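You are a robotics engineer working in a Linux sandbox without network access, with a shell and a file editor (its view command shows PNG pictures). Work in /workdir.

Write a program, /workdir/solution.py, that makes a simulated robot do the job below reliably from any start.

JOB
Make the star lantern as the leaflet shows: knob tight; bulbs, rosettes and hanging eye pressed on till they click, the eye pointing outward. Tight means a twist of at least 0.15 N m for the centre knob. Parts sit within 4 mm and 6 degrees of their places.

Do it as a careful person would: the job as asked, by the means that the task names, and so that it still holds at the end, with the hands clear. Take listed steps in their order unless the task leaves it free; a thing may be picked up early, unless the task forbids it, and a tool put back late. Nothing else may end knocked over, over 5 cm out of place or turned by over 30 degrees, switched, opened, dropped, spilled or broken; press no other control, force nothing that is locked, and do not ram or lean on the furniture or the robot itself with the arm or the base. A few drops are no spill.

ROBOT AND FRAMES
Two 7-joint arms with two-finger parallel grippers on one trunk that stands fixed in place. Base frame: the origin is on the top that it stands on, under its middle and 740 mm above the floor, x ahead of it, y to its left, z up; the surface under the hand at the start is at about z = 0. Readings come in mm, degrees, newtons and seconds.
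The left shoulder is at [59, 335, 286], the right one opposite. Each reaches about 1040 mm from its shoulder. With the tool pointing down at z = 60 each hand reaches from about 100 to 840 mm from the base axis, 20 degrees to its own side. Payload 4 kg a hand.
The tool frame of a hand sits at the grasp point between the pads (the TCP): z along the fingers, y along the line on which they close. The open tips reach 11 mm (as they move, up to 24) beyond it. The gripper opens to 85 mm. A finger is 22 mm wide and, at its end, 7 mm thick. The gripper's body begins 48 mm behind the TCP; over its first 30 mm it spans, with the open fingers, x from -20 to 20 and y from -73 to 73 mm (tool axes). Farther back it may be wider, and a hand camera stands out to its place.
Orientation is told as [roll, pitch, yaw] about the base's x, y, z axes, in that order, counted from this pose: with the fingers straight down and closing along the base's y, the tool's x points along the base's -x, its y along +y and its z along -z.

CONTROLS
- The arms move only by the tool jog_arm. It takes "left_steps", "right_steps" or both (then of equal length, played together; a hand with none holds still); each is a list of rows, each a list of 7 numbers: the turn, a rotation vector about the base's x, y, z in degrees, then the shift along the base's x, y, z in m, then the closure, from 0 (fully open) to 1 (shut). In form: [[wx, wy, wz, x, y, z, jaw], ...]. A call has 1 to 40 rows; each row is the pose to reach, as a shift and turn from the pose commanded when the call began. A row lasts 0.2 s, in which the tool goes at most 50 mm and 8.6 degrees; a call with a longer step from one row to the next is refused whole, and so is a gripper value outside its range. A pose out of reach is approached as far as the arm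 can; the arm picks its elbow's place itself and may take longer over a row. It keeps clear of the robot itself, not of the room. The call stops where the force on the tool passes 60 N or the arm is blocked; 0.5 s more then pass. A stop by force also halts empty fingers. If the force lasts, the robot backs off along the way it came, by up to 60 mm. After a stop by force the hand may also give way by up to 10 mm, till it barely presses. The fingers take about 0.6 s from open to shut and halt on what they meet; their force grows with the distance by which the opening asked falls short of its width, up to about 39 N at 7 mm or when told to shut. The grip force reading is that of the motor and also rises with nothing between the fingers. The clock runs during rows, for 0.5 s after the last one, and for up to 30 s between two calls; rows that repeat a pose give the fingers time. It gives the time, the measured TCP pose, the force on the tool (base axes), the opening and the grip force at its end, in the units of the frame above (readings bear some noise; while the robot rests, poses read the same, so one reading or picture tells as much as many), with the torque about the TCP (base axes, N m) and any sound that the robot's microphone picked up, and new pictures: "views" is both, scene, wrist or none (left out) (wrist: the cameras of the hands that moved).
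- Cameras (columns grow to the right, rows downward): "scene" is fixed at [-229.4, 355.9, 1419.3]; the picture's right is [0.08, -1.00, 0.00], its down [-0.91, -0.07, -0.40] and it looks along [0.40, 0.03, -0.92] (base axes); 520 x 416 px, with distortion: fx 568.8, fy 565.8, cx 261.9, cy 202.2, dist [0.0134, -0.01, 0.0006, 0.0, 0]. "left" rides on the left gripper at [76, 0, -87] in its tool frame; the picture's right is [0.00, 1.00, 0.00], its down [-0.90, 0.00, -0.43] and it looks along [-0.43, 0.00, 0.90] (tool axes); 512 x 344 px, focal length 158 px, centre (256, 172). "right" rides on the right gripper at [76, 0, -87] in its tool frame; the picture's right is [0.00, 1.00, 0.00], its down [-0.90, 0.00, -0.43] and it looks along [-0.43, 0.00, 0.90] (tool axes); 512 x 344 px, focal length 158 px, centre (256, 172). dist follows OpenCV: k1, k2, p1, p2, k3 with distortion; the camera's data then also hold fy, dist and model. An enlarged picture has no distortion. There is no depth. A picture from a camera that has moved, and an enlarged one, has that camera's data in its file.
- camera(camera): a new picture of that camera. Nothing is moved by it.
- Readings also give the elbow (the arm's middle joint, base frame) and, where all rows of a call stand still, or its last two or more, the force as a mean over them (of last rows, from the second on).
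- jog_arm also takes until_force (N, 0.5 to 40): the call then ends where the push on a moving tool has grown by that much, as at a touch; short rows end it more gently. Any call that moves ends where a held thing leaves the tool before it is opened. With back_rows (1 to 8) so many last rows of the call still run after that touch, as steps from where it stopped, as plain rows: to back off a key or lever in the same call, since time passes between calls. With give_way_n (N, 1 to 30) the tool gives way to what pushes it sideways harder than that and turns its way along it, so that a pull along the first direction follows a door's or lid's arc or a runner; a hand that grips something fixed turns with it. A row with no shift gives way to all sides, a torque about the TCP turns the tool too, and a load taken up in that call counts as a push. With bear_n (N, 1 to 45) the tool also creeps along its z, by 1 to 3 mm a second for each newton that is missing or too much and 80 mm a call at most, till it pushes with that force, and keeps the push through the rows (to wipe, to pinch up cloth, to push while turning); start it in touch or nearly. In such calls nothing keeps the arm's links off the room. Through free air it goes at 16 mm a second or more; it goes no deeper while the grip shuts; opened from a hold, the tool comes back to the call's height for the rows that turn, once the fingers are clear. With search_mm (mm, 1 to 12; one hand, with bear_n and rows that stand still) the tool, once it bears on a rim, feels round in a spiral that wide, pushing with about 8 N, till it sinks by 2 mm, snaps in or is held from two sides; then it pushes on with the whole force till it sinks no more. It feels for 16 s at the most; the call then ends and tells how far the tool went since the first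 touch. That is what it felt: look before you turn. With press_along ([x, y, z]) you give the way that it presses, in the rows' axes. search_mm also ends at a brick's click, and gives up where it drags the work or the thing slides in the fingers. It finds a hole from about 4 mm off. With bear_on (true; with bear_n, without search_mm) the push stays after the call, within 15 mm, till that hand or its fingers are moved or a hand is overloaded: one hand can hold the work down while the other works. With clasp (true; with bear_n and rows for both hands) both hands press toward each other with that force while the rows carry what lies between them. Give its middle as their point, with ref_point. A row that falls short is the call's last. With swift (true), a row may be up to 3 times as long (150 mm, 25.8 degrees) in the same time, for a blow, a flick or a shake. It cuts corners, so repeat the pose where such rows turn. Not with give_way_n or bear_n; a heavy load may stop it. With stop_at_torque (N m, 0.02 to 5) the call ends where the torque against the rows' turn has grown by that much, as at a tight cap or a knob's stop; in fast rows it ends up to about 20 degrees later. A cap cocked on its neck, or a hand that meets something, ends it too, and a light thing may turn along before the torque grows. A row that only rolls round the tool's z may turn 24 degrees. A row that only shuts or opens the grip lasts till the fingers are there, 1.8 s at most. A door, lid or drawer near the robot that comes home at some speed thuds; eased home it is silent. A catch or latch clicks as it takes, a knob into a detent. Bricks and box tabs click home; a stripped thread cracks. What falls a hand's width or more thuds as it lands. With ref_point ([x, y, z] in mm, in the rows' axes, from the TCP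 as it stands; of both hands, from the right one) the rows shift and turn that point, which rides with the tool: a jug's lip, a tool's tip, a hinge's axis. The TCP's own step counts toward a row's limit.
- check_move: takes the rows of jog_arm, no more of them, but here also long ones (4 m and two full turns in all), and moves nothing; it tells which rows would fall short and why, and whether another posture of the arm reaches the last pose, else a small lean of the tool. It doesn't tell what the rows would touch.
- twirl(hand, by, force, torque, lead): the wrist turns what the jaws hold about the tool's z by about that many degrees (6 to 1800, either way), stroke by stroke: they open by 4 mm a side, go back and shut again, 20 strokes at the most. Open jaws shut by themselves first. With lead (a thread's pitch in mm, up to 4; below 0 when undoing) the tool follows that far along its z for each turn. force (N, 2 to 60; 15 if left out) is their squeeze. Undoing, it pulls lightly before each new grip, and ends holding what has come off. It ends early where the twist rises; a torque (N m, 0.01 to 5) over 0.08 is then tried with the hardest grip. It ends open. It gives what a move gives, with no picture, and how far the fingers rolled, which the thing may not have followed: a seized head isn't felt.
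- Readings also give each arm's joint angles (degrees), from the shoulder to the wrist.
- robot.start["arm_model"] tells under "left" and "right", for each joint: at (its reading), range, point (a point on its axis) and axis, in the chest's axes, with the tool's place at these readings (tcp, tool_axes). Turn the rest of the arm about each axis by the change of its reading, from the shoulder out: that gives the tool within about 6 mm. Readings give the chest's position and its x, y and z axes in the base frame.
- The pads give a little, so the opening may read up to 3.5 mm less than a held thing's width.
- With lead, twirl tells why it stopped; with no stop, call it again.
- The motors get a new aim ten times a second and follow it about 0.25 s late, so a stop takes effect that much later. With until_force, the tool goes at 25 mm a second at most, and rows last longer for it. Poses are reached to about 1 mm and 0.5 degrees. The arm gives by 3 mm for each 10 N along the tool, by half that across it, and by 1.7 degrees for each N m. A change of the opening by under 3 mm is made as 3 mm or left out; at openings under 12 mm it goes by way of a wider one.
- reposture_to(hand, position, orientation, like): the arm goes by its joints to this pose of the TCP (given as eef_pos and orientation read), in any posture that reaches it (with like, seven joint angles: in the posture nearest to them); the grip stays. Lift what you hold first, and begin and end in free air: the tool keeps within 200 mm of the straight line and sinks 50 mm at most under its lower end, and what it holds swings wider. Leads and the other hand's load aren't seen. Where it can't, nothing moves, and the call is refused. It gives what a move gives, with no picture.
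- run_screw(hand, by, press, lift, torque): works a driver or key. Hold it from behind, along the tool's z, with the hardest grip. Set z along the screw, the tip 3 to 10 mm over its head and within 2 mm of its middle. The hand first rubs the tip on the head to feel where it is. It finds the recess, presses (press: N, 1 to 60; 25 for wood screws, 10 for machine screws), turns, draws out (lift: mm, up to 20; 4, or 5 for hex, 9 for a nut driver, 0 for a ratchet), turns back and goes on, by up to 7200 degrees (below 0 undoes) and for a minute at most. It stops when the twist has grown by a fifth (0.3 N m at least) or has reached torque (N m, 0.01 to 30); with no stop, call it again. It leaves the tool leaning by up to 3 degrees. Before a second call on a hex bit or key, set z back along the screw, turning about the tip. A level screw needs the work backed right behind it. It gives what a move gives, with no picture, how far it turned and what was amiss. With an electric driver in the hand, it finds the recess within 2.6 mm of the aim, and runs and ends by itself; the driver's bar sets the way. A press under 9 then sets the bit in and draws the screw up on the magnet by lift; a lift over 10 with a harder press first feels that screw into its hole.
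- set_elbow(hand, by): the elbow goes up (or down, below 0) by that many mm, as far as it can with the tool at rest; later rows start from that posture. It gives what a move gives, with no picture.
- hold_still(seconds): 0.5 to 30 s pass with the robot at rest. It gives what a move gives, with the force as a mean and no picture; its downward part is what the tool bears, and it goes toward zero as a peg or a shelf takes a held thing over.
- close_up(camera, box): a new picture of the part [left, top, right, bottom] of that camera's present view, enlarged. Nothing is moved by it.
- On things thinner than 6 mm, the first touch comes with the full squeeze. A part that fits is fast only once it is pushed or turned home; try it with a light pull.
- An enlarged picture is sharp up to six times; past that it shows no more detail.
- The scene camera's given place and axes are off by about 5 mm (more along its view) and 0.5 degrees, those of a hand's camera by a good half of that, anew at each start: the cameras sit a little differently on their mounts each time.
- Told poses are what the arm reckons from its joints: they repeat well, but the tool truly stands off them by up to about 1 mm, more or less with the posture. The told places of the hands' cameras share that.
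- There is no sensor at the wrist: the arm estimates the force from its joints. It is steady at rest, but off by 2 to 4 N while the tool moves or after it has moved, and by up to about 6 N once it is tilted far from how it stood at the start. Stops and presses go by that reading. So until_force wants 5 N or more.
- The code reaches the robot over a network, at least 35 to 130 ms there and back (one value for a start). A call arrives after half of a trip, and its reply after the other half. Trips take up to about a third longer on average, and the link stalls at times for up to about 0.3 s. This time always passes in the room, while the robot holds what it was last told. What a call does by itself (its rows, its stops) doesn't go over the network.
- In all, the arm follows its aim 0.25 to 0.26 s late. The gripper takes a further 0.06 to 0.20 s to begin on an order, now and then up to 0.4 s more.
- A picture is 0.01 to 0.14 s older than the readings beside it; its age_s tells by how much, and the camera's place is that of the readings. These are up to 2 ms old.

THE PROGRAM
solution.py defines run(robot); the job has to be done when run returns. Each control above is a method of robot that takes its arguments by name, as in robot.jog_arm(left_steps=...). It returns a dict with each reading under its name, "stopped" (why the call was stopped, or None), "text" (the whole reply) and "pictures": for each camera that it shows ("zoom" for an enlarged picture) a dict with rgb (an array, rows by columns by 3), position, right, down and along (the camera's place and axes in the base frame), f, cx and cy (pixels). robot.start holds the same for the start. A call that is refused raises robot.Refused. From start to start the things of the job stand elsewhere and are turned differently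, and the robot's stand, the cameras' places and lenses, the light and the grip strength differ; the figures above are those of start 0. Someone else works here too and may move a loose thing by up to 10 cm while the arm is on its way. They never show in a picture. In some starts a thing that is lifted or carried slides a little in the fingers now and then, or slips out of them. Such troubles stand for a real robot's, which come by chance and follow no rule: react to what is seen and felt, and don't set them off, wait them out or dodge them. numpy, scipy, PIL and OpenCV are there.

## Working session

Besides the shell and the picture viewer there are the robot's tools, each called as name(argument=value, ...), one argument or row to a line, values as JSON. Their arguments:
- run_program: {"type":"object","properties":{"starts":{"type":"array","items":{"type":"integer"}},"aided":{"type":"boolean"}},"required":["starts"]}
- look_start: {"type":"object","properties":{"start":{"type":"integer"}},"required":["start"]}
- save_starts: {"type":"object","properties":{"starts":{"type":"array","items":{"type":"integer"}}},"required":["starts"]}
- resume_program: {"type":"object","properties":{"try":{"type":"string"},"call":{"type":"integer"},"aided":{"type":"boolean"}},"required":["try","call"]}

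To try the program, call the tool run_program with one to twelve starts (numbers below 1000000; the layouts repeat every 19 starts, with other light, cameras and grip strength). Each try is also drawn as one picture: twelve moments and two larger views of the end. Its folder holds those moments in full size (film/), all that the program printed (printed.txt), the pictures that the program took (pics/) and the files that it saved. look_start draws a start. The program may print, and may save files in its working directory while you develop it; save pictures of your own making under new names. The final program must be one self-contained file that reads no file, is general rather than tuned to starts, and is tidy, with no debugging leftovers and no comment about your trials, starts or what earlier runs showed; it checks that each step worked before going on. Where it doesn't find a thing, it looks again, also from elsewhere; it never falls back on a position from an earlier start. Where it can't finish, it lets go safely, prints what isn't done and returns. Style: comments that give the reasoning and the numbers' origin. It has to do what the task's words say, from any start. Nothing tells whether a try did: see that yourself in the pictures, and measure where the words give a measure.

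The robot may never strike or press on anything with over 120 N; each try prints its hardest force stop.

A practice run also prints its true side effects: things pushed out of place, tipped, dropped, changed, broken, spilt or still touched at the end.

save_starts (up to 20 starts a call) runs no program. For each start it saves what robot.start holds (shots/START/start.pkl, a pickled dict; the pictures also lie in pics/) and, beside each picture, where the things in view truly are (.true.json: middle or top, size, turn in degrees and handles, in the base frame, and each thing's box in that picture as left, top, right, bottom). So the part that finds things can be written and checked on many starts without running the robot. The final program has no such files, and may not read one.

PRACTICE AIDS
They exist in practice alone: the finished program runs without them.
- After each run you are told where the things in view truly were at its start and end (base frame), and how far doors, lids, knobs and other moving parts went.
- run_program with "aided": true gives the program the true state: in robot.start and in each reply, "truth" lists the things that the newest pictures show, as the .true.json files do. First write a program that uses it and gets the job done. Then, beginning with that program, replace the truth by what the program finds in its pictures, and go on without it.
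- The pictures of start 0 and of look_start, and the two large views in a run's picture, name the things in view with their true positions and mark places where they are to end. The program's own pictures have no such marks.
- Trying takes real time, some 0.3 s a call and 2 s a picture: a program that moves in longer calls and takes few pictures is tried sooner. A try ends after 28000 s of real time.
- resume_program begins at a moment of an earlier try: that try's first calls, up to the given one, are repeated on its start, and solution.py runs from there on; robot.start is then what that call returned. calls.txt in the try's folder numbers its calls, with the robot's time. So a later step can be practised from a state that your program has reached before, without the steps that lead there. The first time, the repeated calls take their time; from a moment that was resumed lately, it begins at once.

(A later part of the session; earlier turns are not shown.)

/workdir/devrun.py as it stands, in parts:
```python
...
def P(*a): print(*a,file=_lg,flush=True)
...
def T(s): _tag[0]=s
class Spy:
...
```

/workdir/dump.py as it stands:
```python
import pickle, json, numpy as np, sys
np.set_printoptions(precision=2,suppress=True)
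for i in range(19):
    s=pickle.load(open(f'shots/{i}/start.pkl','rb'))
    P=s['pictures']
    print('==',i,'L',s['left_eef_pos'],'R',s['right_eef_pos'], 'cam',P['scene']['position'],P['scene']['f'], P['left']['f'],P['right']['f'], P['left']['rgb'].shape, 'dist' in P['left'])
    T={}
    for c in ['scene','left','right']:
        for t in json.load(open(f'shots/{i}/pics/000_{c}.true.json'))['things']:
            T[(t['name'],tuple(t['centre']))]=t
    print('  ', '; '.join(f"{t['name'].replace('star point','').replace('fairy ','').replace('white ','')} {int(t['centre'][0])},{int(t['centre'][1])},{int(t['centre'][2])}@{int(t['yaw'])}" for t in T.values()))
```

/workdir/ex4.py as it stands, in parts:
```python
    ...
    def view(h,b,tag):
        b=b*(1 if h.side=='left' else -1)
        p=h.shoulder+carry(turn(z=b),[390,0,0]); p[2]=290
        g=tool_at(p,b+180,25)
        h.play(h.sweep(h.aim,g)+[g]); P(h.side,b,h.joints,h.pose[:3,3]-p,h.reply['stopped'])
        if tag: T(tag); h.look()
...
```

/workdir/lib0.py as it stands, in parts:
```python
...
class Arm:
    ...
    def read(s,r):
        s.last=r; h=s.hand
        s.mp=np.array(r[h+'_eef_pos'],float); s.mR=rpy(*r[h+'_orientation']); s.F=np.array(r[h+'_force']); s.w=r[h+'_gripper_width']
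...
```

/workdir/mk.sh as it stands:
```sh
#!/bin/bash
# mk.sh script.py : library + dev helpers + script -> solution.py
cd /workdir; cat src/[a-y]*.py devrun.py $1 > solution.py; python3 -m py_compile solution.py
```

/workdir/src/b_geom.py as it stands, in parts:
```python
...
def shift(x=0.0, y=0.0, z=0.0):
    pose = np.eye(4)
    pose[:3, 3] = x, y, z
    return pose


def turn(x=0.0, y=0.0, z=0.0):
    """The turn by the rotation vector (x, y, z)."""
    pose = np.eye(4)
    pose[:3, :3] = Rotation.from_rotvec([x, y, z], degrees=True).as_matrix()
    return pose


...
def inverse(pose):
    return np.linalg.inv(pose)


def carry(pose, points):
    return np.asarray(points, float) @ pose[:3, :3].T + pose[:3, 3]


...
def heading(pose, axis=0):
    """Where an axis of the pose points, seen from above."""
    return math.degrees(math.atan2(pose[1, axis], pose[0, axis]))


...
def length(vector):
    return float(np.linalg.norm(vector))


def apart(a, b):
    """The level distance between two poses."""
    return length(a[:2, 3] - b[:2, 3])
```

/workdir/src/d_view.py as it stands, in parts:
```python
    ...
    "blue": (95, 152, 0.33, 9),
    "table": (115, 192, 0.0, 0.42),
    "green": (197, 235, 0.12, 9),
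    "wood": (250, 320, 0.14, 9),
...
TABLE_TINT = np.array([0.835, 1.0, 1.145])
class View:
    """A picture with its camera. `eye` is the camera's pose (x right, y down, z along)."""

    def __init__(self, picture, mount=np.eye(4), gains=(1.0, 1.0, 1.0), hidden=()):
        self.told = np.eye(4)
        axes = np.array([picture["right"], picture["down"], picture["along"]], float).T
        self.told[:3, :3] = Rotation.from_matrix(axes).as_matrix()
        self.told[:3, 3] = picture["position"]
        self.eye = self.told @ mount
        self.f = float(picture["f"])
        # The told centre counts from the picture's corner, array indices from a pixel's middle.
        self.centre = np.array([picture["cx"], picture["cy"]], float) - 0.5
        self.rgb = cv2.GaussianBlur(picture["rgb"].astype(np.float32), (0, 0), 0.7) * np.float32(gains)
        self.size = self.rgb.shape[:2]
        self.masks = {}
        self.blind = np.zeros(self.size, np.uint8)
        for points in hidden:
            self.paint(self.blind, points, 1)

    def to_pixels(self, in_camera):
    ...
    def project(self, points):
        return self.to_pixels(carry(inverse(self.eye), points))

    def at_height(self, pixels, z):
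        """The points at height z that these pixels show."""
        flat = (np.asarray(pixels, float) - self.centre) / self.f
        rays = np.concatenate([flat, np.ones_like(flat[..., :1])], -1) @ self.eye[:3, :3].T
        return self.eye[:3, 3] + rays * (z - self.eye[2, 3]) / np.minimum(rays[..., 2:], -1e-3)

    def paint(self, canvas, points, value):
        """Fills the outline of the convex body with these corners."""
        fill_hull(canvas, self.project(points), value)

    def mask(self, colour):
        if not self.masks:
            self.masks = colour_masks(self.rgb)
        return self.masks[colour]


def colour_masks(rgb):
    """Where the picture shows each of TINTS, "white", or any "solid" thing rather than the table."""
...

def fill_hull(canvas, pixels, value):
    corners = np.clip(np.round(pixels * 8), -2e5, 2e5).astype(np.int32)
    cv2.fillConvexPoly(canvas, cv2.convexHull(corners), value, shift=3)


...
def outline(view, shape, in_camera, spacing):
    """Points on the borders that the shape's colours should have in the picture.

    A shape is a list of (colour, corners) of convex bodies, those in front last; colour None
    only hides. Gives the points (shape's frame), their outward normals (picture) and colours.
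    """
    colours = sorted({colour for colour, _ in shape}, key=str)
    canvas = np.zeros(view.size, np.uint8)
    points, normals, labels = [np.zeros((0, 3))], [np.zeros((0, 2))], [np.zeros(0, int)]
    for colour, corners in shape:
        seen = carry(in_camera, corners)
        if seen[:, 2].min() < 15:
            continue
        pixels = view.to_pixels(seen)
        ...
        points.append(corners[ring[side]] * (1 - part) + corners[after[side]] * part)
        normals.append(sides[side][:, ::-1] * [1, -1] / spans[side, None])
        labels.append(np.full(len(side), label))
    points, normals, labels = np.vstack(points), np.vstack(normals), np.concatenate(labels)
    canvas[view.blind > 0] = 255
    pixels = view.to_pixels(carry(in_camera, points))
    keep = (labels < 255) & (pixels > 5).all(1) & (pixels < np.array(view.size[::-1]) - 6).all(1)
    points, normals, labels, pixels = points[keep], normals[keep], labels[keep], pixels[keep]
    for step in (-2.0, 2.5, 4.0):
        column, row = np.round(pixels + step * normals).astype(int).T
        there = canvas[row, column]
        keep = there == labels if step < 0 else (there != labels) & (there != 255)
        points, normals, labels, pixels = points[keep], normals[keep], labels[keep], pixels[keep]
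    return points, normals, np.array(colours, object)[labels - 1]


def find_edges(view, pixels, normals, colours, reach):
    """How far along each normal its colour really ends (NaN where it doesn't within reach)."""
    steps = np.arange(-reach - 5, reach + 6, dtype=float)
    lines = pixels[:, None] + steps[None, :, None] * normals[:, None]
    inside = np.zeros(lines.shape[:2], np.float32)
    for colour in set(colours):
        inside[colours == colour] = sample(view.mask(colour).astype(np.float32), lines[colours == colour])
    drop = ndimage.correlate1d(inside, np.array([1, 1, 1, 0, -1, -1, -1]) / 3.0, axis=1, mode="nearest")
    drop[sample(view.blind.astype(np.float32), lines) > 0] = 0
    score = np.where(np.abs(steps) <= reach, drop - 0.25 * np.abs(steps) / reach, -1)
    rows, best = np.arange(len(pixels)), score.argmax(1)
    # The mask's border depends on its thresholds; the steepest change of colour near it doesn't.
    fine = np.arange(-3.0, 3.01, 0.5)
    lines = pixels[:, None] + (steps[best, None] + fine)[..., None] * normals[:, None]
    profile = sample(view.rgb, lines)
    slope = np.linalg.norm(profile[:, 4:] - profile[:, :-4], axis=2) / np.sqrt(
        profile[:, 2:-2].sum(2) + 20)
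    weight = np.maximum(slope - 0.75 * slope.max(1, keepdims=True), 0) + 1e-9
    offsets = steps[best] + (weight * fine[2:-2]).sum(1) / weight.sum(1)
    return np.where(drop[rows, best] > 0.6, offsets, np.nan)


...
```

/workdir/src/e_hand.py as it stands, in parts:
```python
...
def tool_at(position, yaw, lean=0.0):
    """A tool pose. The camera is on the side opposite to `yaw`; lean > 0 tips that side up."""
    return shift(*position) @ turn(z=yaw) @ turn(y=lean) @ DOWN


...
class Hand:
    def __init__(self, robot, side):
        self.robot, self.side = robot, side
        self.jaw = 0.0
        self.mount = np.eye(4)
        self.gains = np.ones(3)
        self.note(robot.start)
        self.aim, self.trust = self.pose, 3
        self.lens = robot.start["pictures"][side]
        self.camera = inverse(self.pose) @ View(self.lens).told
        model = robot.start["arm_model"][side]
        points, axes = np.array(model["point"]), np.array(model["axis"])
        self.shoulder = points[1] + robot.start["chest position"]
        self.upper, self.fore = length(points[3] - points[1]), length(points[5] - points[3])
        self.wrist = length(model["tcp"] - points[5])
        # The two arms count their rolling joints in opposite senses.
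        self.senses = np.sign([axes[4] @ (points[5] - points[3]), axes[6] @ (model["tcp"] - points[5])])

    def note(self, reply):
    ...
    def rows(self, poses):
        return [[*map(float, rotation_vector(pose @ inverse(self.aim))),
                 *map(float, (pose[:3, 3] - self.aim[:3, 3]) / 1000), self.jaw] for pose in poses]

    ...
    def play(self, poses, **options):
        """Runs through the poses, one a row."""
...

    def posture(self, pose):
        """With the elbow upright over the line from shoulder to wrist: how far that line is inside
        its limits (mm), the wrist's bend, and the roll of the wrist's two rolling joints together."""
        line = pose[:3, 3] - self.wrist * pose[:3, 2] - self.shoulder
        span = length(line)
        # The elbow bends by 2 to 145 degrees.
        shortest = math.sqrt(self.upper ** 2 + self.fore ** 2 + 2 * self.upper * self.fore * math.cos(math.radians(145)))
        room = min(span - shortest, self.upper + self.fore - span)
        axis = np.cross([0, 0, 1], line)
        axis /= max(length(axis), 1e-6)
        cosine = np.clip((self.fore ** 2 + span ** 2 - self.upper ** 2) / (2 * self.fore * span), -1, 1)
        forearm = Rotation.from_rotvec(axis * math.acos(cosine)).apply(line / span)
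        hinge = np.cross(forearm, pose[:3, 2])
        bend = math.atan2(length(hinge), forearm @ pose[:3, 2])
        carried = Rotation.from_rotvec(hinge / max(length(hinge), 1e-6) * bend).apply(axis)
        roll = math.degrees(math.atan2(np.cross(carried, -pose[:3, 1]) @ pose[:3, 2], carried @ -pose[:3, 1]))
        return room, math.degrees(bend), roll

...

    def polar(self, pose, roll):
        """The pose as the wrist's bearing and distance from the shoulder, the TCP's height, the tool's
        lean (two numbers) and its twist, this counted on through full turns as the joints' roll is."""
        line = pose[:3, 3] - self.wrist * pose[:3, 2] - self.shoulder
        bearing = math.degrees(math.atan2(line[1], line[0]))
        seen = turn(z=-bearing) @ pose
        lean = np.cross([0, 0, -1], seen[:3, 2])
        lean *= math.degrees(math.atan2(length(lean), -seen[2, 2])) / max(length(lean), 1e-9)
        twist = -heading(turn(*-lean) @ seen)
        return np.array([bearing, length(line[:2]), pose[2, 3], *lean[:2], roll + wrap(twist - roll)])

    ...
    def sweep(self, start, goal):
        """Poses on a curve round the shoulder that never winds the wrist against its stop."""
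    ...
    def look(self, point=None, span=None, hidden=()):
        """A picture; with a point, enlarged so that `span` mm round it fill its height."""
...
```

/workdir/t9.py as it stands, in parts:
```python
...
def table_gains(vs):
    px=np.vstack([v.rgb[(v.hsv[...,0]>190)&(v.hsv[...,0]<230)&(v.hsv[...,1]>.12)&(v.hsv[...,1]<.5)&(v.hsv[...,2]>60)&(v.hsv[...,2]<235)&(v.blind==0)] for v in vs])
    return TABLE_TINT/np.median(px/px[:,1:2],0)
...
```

```bash
cd /workdir && python3 -c "
import pickle,json,glob
s=pickle.load(open('shots/0/start.pkl','rb')); print(s.keys()); m=s['arm_model']['left']; print({k:m[k] for k in m})
for f in sorted(glob.glob('shots/0/pics/*.true.json'))[:1]:
    t=json.load(open(f)); print(str(t)[:1200])
print(ls:=glob.glob('shots/0/pics/*'))
"
```

```text
dict_keys(['stopped', 'text', 'time_s', 'left_eef_pos', 'left_orientation', 'left_force', 'left_moment', 'left_gripper_width', 'left_finger_force', 'left_joint angles', 'left_elbow', 'right_eef_pos', 'right_orientation', 'right_force', 'right_moment', 'right_gripper_width', 'right_finger_force', 'right_joint angles', 'right_elbow', 'chest position', 'chest axes', 'pictures', 'arm_model'])
{'at': [-7.23, 29.26, 33.01, 85.14, -16.39, 70.44, -137.6], 'range': [[-175.0, 175.0], [-126.0, 126.0], [-175.0, 175.0], [2.0, 145.0], [-175.0, 175.0], [-117.0, 117.0], [-175.0, 175.0]], 'point': [[60.0, 330.0, -128.3], [59.3, 335.3, 0.0], [160.5, 354.6, 183.6], [266.2, 362.6, 365.4], [415.0, 490.1, 294.0], [488.8, 557.3, 258.6], [488.9, 557.3, 91.1]], 'axis': [[0.0, 0.0, -1.0], [-0.1259, 0.992, 0.0], [0.4849, 0.0615, 0.8724], [-0.577, 0.7721, 0.2663], [0.696, 0.6354, -0.3345], [-0.6742, 0.7386, 0.0003], [0.0001, 0.0005, -1.0]], 'slides': [False, False, False, False, False, False, False], 'tcp': [489.0, 557.3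, -50.9], 'tool_axes': [[-1.0, 0.0002, -0.0001], [0.0002, 1.0, 0.0005], [0.0001, 0.0005, -1.0]]}
{'time_s': 0.0, 'things': [{'name': 'yellow star point', 'centre': [160.0, 596.0, 11.0], 'size': [134.0, 69.0, 21.0], 'yaw': 123.0, 'tilt': 0, 'foot_top_z': [0.0, 21.0]}, {'name': 'red star point', 'centre': [568.0, 645.0, 11.0], 'size': [134.0, 69.0, 21.0], 'yaw': -14.0, 'tilt': 0, 'foot_top_z': [0.0, 21.0], 'box': [284, 144, 316, 199]}, {'name': 'green star point', 'centre': [462.0, 764.0, 11.0], 'size': [134.0, 69.0, 21.0], 'yaw': -10.0, 'tilt': 0, 'foot_top_z': [0.0, 21.0], 'box': [347, 85, 389, 158]}, {'name': 'green star point', 'centre': [385.0, 603.0, 11.0], 'size': [134.0, 69.0, 21.0], 'yaw': -57.0, 'tilt': 0, 'foot_top_z': [0.0, 21.0], 'box': [250, 46, 321, 103]}, {'name': 'red star point', 'centre': [256.0, 752.0, 11.0], 'size': [134.0, 69.0, 21.0], 'yaw': 161.0, 'tilt': 0, 'foot_top_z': [0.0, 21.0], 'box': [359, 0, 406, 34]}, {'name': 'centre flower', 'centre': [584.0, 117.0, 7.0], 'size': [70.0, 74.0, 13.0], 'yaw': -88.0, 'tilt': 0, 'foot_top_z': [0.0, 13.0], 'box': [43, 165, 81, 194]}, {'name': 'fairy bulb', 'centre': [110.0, 127.0, 9.0], 'size': [17.0, 17.0, 36.0], 'yaw': 109.0, 'tilt': 90, 'foot_top_z': [0.0, 17.0]}, {'name': 'fairy bulb', 'centre': [370.0, -64.0, 9
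['shots/0/pics/000_scene.png', 'shots/0/pics/000_left.json', 'shots/0/pics/000_left.png', 'shots/0/pics/000_scene.json', 'shots/0/pics/000_scene.true.json', 'shots/0/pics/000_right.true.json', 'shots/0/pics/000_right.png', 'shots/0/pics/000_left.true.json', 'shots/0/pics/000_right.json']
```

```bash
cd /workdir && mkdir -p old && cp -r src old/src_v0 && mv t[0-9]*.py ex*.py lib0.py dump.py old/
cat > src/a_head.py <<'EOF'
"""Builds the star lantern.

The leaflet's order: the yellow point on the spoke with the red tab, the red points beside it, the
green points, five bulbs, the flower, the knob, five rosettes, the hanging eye.

The hand cameras map the table. Each part is then looked at from close by, taken with a grip that
the arm can also hold at the part's seat, measured in the fingers, and set in by feel. What is
moved, slides or falls on the way is sought anew and tried again.
"""
import math
from dataclasses import dataclass

import cv2
import numpy as np
from scipy import ndimage
from scipy.spatial.transform import Rotation


class Setback(Exception):
    """A step didn't work and has to be tried again."""


EOF
cat > src/c_shapes.py <<'EOF'
# ---------------------------------------------------------------------------------------------
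# Shapes: lists of (colour, corners) of convex bodies, those in front last. The sizes are measured
# from enlarged pictures of the parts. Colour None only hides; "solid" is whatever isn't table.
# ---------------------------------------------------------------------------------------------

def lathe(profile, x=0.0, sides=32):
    """The corners of a round body with these (radius, height) pairs."""
    angles = np.arange(sides) * 2 * np.pi / sides
    return np.array([[x + r * math.cos(a), r * math.sin(a), z] for r, z in profile for a in angles])


def prism(corners, low, high):
    return np.array([[x, y, z] for x, y in corners for z in (low, high)], float)


def block(x0, x1, y0, y1, low, high):
    return prism([(x0, y0), (x1, y0), (x1, y1), (x0, y1)], low, high)


def hoop(inner, outer, high, pieces, x=0.0):
    """A flat ring as convex pieces."""
    angles = np.linspace(0, 2 * np.pi, pieces + 1)
    return [prism([(x + r * math.cos(a), r * math.sin(a)) for r in (inner, outer) for a in pair], 0, high)
            for pair in zip(angles, angles[1:])]


def around(count, corners):
    return [carry(turn(z=360 * k / count), corners) for k in range(count)]


def dyed(colour, bodies):
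    return [(colour, corners) for corners in bodies]


def moved(pose, shape):
    return [(colour, carry(pose, corners)) for colour, corners in shape]


def bodies_of(shape):
    return [corners for _, corners in shape]


# The frame: origin under its post, the red tab along x.
TAB = block(147, 177.4, -11.9, 11.9, 0, 7.7)
WHEEL = [*hoop(141.9, 154.2, 7.9, 60), lathe([(42.6, 0), (42.6, 7.9)], sides=48),
         *around(5, block(30, 145, -11.8, 11.8, 0, 7.9))]
STUDS = [*around(5, lathe([(6.8, 7.9), (6.8, 20.1), (6.1, 20.8)], x=60.8)),
         *around(5, lathe([(2.8, 7.9), (2.8, 16.8)], x=-148, sides=12)),
         lathe([(2.8, 7.7), (2.8, 16.8)], x=167.2, sides=12), lathe([(4.5, 7.9), (4.5, 44)], sides=12)]
# A star point: origin under its large hole, tip along x; a plate and the handle on it.
POINT = [prism([(-46.5, -9.3), (-46.5, 9.3), (-11.7, 34.7), (-11.7, -34.7), (88.8, 0)], 0, 8.8),
         block(14, 57, -6, 6, 8.8, 21)]
# A bulb, upright: origin at the underside of the collar between stem and glass.
STEM = [lathe([(3.0, -13), (3.85, -11.8), (3.85, 0)]), lathe([(7.1, 0), (7.1, 4.7)])]
GLASS = [lathe([(8.0, 4.7), (8.45, 10.4), (8.4, 14.4), (6.8, 18.4), (4.3, 21.4), (1.7, 23.2)])]
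# The flower: a petal along x.
FLOWER = [lathe([(32, 0), (32, 4)], sides=40),
          *around(10, prism([(30, -9.4), (30, 9.4), (36.7, 2.8), (37.5, 0), (36.7, -2.8)], 0, 4)),
          lathe([(18.5, 4), (18.5, 13.3)])]
KNOB = [lathe([(13.47, 0), (13.47, 11), (11.15, 15.9), (7.1, 18.25), (2, 19)])]
ROSETTE = [lathe([(18.25, 0), (19.2, 11.9), (16.3, 16.6), (10.75, 21.1), (2, 22)])]
# The hanging eye: origin under its boss, the ring along x.
EYE = [*hoop(9.0, 13.1, 6.1, 24, x=20.2), lathe([(9.05, 0), (9.05, 14.2)])]


def tip_reach(width):
    """How far the finger tips stand beyond the TCP: they swing on links of 57 mm."""
    return math.sqrt(57.15 ** 2 - (min(width, 86) / 2 - 5.5) ** 2) - 32.7


def finger_bodies(width):
    """What the gripper hides from its own camera, in the tool's frame, with a small margin."""
    tip, inner = tip_reach(width), width / 2 - 1.0
    pad = block(-12, 12, inner, inner + 10, tip - 40, tip + 1)
    back = block(-9, 9, inner + 5, inner + 17, tip - 45, tip - 6)
    links = np.vstack([block(-15, 15, inner, inner + 30, tip - 50, tip - 36), block(-20, 20, 4, 75, -70, -55)])
    palm = block(-20, 30, -45, 45, -85, -62)
    return [body * [1, side, 1] for body in (pad, back, links) for side in (1, -1)] + [palm]


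def hand_balls(width):
    """Balls that enclose fingers, gripper, camera and wrist, in the tool's frame.

    Each is x, y, z, radius and the gap wished for round it: small at the finger tips, whose
    place and neighbours are known well.
    """
    tip, half = tip_reach(width), width / 2
    finger = [(x, half + 3.5, tip - 3.5, 3.5, 3) for x in (-7.5, 0, 7.5)]
    finger += [(x, half + 7, tip - 14, 8, 4) for x in (-4, 4)]
    finger += [(0, half + 10, tip - 33, 17, 6), (0, 0.3 * half + 36, -40, 23, 10), (0, 0.15 * half + 42, -66, 24, 12)]
    body = [(0, 0, -82, 40), (0, 0, -115, 42), (-42, 0, -105, 23), (81, 0, -98, 22), (48, 0, -125, 20),
            (52, 30, -160, 26), (52, -30, -160, 26), *[(0, 0, z, 48) for z in range(-160, -311, -50)]]
    return np.array([(x, side * y, *rest) for x, y, *rest in finger for side in (1, -1)]
                    + [(*ball, 12) for ball in body], float)


EOF
python3 - <<'EOF'
import re
s=open('src/d_view.py').read()
s=s.replace('''    "table": (115, 192, 0.0, 0.42),
''','''    "table": (115, 192, 0.0, 0.42),
''')
s=s.replace('''    def __init__(self, picture, mount=np.eye(4), gains=(1.0, 1.0, 1.0), hidden=()):''','''    def __init__(self, picture, mount, gains, hidden=()):''')
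s=s.replace('''    def mask(self, colour):
        if not self.masks:
            self.masks = colour_masks(self.rgb)
        return self.masks[colour]
''','''    def silhouette(self, bodies):
        canvas = np.zeros(self.size, np.uint8)
        for corners in bodies:
            self.paint(canvas, corners, 1)
        return canvas

    def scale(self, point):
        """Pixels for a millimetre at that point."""
        return self.f / max(carry(inverse(self.eye), point)[2], 15.0)
''')
s=s.replace('''        self.masks = {}
        self.blind = np.zeros(self.size, np.uint8)
        for points in hidden:
            self.paint(self.blind, points, 1)
''','''        self.masks = colour_masks(self.rgb)
        self.blind = self.silhouette(hidden)
''')
s=s.replace('view.mask(colour)','view.masks[colour]')
s=s.replace('''    """Points on the borders that the shape's colours should have in the picture.

    A shape is a list of (colour, corners) of convex bodies, those in front last; colour None
    only hides. Gives the points (shape's frame), their outward normals (picture) and colours.
    """''','''    """Points on the borders that the shape's colours should have in the picture.

    Gives the points (shape's frame), their outward normals (picture) and their colours.
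    """''')
s=s.replace('''    for step in (-2.0, 2.5, 4.0):
        column, row = np.round(pixels + step * normals).astype(int).T
        there = canvas[row, column]
        keep = there == labels if step < 0 else (there != labels) & (there != 255)
''','''    solid = colours.index("solid") + 1 if "solid" in colours else -1
    for step in (-2.0, 2.5, 4.0):
        column, row = np.round(pixels + step * normals).astype(int).T
        there = canvas[row, column]
        borders = (there == 0) | ((there != labels) & (there != 255) & (labels != solid))
        keep = there == labels if step < 0 else borders
''')
s=s.replace('''def fill_hull(''','''def table_gains(rgb):
    """Factors for red, green and blue that undo the camera's colour cast, from the blue table top."""
    hue, saturation, _ = cv2.split(cv2.cvtColor(rgb.astype(np.float32) / 255, cv2.COLOR_RGB2HSV))
    table = rgb[(hue > 185) & (hue < 235) & (saturation > 0.12) & (saturation < 0.55)] + 4.0
    return TABLE_TINT / np.median(table / table[:, 1:2], axis=0) if len(table) > 2000 else np.ones(3)


def fill_hull(''')
s=s.rstrip()+'''


def match(view, shape, guesses, radius):
    """The guess whose silhouette best covers its colours when slid by up to `radius` mm.

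    Gives it, so slid along the table, and a score that is 1 for a perfect cover with nothing of
    the same colour round it. Coarse, but unlike a fit it needs no close first guess.
    """
    corners = np.vstack(bodies_of(shape))
    middle = carry(guesses[0], corners.mean(0))
    # Some 70 pixels across the shape are enough to tell its heading.
    shrink = min(1.0, 70 / (np.ptp(corners, axis=0).max() * view.scale(middle)))
    reach = max(2, round(radius * view.scale(middle) * shrink))
    colours = sorted({colour for colour, _ in shape})

    def small(image):
        return cv2.resize(image.astype(np.float32), None, fx=shrink, fy=shrink, interpolation=cv2.INTER_AREA)

    # What the fingers hide or the picture cuts off counts as half a cover.
    images = [np.pad(small(np.where(view.blind, 0.5, view.masks[colour])), reach, constant_values=0.5)
              for colour in colours]
    best, best_score = guesses[0], -1.0
    for guess in guesses:
        covers = [small(view.silhouette(carry(guess, body) for own, body in shape if own == colour))
                  for colour in colours]
        whole = np.minimum(sum(covers), 1)
        rim = cv2.dilate(whole, np.ones((7, 7), np.uint8)) - whole
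        if min(cover.sum() for cover in covers) < 1 or rim.sum() < 1:
            continue
        left, top, width, height = cv2.boundingRect((rim > 0).astype(np.uint8))
        scores = sum(cv2.matchTemplate(
            image[top:top + height + 2 * reach, left:left + width + 2 * reach],
            (cover / cover.sum() - rim / rim.sum())[top:top + height, left:left + width], cv2.TM_CCORR)
            for image, cover in zip(images, covers)) / len(colours)
        _, score, _, place = cv2.minMaxLoc(scores)
        if score > best_score:
            middle = carry(guess, corners.mean(0))
            there = view.at_height(view.project(middle) + (np.array(place) - reach) / shrink, middle[2])
            best, best_score = shift(*(there - middle)) @ guess, score
    return best, best_score


'''
open('src/d_view.py','w').write(s)

s=open('src/e_hand.py').read()
a=s.index('    def posture(self, pose):'); b=s.index('    def polar(self')
s=s[:a]+'''    def posture(self, poses):
        """With the elbow upright over the line from shoulder to wrist: how far that line is inside
        its limits (mm), the wrist's bend, and the roll of the wrist's two rolling joints together."""
        fingers, across = poses[..., :3, 2], -poses[..., :3, 1]
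        line = poses[..., :3, 3] - self.wrist * fingers - self.shoulder
        span = np.linalg.norm(line, axis=-1, keepdims=True)
        room = np.minimum(span - self.folded, self.upper + self.fore - span)[..., 0]
        elbow_axis = unit(np.cross([0, 0, 1], line))
        cosine = np.clip((self.fore ** 2 + span ** 2 - self.upper ** 2) / (2 * self.fore * span), -1, 1)
        forearm = (line * cosine + np.cross(elbow_axis, line) * np.sqrt(1 - cosine ** 2)) / span
        bend = np.arccos(np.clip(dot(forearm, fingers), -1, 1))
        # The elbow's axis, swung along the shortest way from the forearm to the fingers.
        halfway = unit(forearm + fingers)
        carried = elbow_axis - 2 * dot(elbow_axis, halfway)[..., None] * halfway
        roll = np.arctan2(dot(np.cross(carried, across), fingers), dot(carried, across))
        return room, np.degrees(bend), np.degrees(roll)

    def strain(self, poses):
        """0 for an easy pose, 1 and over for one that the arm can't be trusted to reach.

        The wrist bends by up to 117 degrees; near the end of its roll the elbow has to swing out.
        """
        room, bend, roll = self.posture(poses)
        return np.maximum.reduce([0 * room, (60 - room) / 50, (bend - 85) / 25, (np.abs(roll) - 130) / 100])

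'''+s[b:]
s=s.replace('''        self.wrist = length(model["tcp"] - points[5])
''','''        self.wrist = length(model["tcp"] - points[5])
        sharpest = math.cos(math.radians(model["range"][3][1]))
        self.folded = math.sqrt(self.upper ** 2 + self.fore ** 2 + 2 * self.upper * self.fore * sharpest)
''')
s=s.replace('''        self.camera = inverse(self.pose) @ View(self.lens).told
''','''        self.gains = table_gains(self.lens["rgb"])
        self.camera = inverse(self.pose) @ View(self.lens, self.mount, self.gains).told
''').replace('''        self.gains = np.ones(3)
''','')
open('src/e_hand.py','w').write(s)
s=open('src/b_geom.py').read()
s=s.replace('''def apart(a, b):''','''def dot(a, b):
    return (a * b).sum(-1)


def unit(vectors):
    return vectors / np.maximum(np.linalg.norm(vectors, axis=-1, keepdims=True), 1e-9)


def apart(a, b):''')
s=s.lstrip('\n').rstrip()+'\n\n\n'
open('src/b_geom.py','w').write(s)
EOF
python3 - <<'EOF'
import sys; sys.path.insert(0,'/workdir')
import pickle,glob,types
import numpy as np
def load(d):
    g={}
    for f in sorted(glob.glob(d+'/[a-e]*.py')): exec(open(f).read(),g)
    return g
A=load('old/src_v0'); B=load('src')
r=types.SimpleNamespace(start=pickle.load(open('shots/0/start.pkl','rb')))
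a=A['Hand'](r,'left'); b=B['Hand'](r,'left')
rng=np.random.default_rng(0)
for i in range(5):
    p=A['tool_at'](rng.uniform([200,-100,20],[700,500,200]),rng.uniform(-180,180),rng.uniform(-50,50))
    print(np.round(a.posture(p),2),np.round(b.posture(p),2),b.strain(p),b.strain(np.array([p,p])))
for s in range(19):
    r=pickle.load(open(f'shots/{s}/start.pkl','rb')); print(s,np.round(B['table_gains'](r['pictures']['left']['rgb']),3),np.round(B['table_gains'](r['pictures']['right']['rgb']),3),r['left_eef_pos'],r['right_eef_pos'])
EOF
```

```text
[173.43  23.5  -45.39] [173.43  23.5  -45.39] 0.0 [0. 0.]
[-72.2  137.41 138.14] [-72.2  137.41 138.14] 2.644075634991466 [2.64407563 2.64407563]
[ 82.56  62.79 -45.2 ] [ 82.56  62.79 -45.2 ] 0.0 [0. 0.]
[ 40.8   32.3  -80.37] [ 40.8   32.3  -80.37] 0.38394587658514295 [0.38394588 0.38394588]
[155.14  39.16  64.63] [155.14  39.16  64.63] 0.0 [0. 0.]
0 [1.004 1.    1.006] [1.015 1.    1.012] [489.1, 557.3, 234.9] [372.6, 53.6, 246.7]
1 [0.99  1.    1.008] [0.997 1.    1.015] [543.1, 18.5, 301.2] [355.5, -291.4, 338.9]
2 [1.006 1.    1.019] [0.964 1.    1.042] [457.1, 47.4, 268.5] [408.5, -359.1, 296.3]
3 [0.958 1.    1.03 ] [0.98  1.    0.997] [503.6, 559.0, 235.7] [373.2, 47.9, 275.0]
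4 [1.002 1.    1.002] [0.985 1.    1.013] [535.5, 93.5, 242.0] [487.5, -389.9, 263.3]
5 [0.988 1.    1.018] [0.994 1.    1.016] [542.6, 36.8, 299.3] [436.9, -386.9, 244.9]
6 [1.01  1.    0.984] [0.992 1.    0.995] [543.8, 9.4, 279.8] [514.4, -483.1, 264.9]
7 [0.996 1.    1.014] [0.946 1.    1.043] [435.1, 148.9, 311.6] [429.4, -166.0, 343.8]
8 [0.968 1.    1.012] [0.97 1.   1.04] [404.7, 571.4, 328.3] [375.9, 14.5, 282.2]
9 [0.999 1.    1.003] [0.964 1.    1.002] [449.0, 99.0, 252.7] [516.3, -344.6, 261.9]
10 [0.899 1.    0.9  ] [1.011 1.    0.987] [540.0, 63.1, 338.5] [447.6, -308.1, 289.8]
11 [1.001 1.    0.975] [0.997 1.    0.977] [451.8, 86.0, 336.0] [464.0, -281.9, 261.4]
12 [0.949 1.    1.03 ] [0.977 1.    1.036] [452.7, 82.0, 300.6] [371.9, -270.3, 337.6]
13 [0.99 1.   1.01] [1.04  1.    0.996] [446.3, 112.2, 306.6] [432.6, -329.9, 305.4]
14 [0.965 1.    1.007] [0.994 1.    0.981] [543.2, 0.2, 308.7] [519.6, -524.0, 283.7]
15 [0.99  1.    1.009] [1.005 1.    0.981] [450.0, 94.7, 247.5] [414.3, -201.1, 342.3]
16 [0.965 1.    1.029] [0.986 1.    0.997] [445.4, 113.5, 295.9] [474.5, -265.4, 246.4]
17 [1.029 1.    0.977] [0.987 1.    0.99 ] [452.5, 78.8, 297.6] [359.5, -286.4, 336.5]
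18 [0.903 1.    1.042] [0.997 1.    0.991] [494.1, 573.6, 284.4] [451.9, 88.1, 291.2]
```

```bash
cd /workdir && cat > ex6.py <<'EOF'
def run(robot):
    robot=Spy(robot); L=Hand(robot,'left'); R=Hand(robot,'right')
    def pose(h,b,r,tw):
        s=1 if h.side=='left' else -1
        p=h.shoulder+carry(turn(z=b*s),[r,0,0]); p[2]=290
        return tool_at(p,(b+tw)*s+180,25)
    def view(h,st,tag):
        g=pose(h,*st)
        h.play(h.sweep(h.aim,g)+[g]); P(h.side,st,h.joints,h.pose[:3,3]-g[:3,3],h.reply['stopped'])
        if tag: T(tag); h.look()
    ST=[(55,390,0),(20,390,75),(20,390,-100),(-30,400,0)]
    view(R,ST[0],None)
    for h in (L,R):
        for i,st in enumerate(ST): view(h,st,f'{h.side[0]}{i}')
        view(h,ST[0],None)
    for g in (tool_at([400,-100,30],0),tool_at([150,-200,30],0),tool_at([1100,-100,30],0),tool_at([60,-100,30],90),tool_at([284,600,290],90)):
        r=robot.check_move(right_steps=R.rows(R.sweep(R.aim,g)[2::3]+[g])); P(r)
EOF
./mk.sh ex6.py
```

```text
(no output)
```

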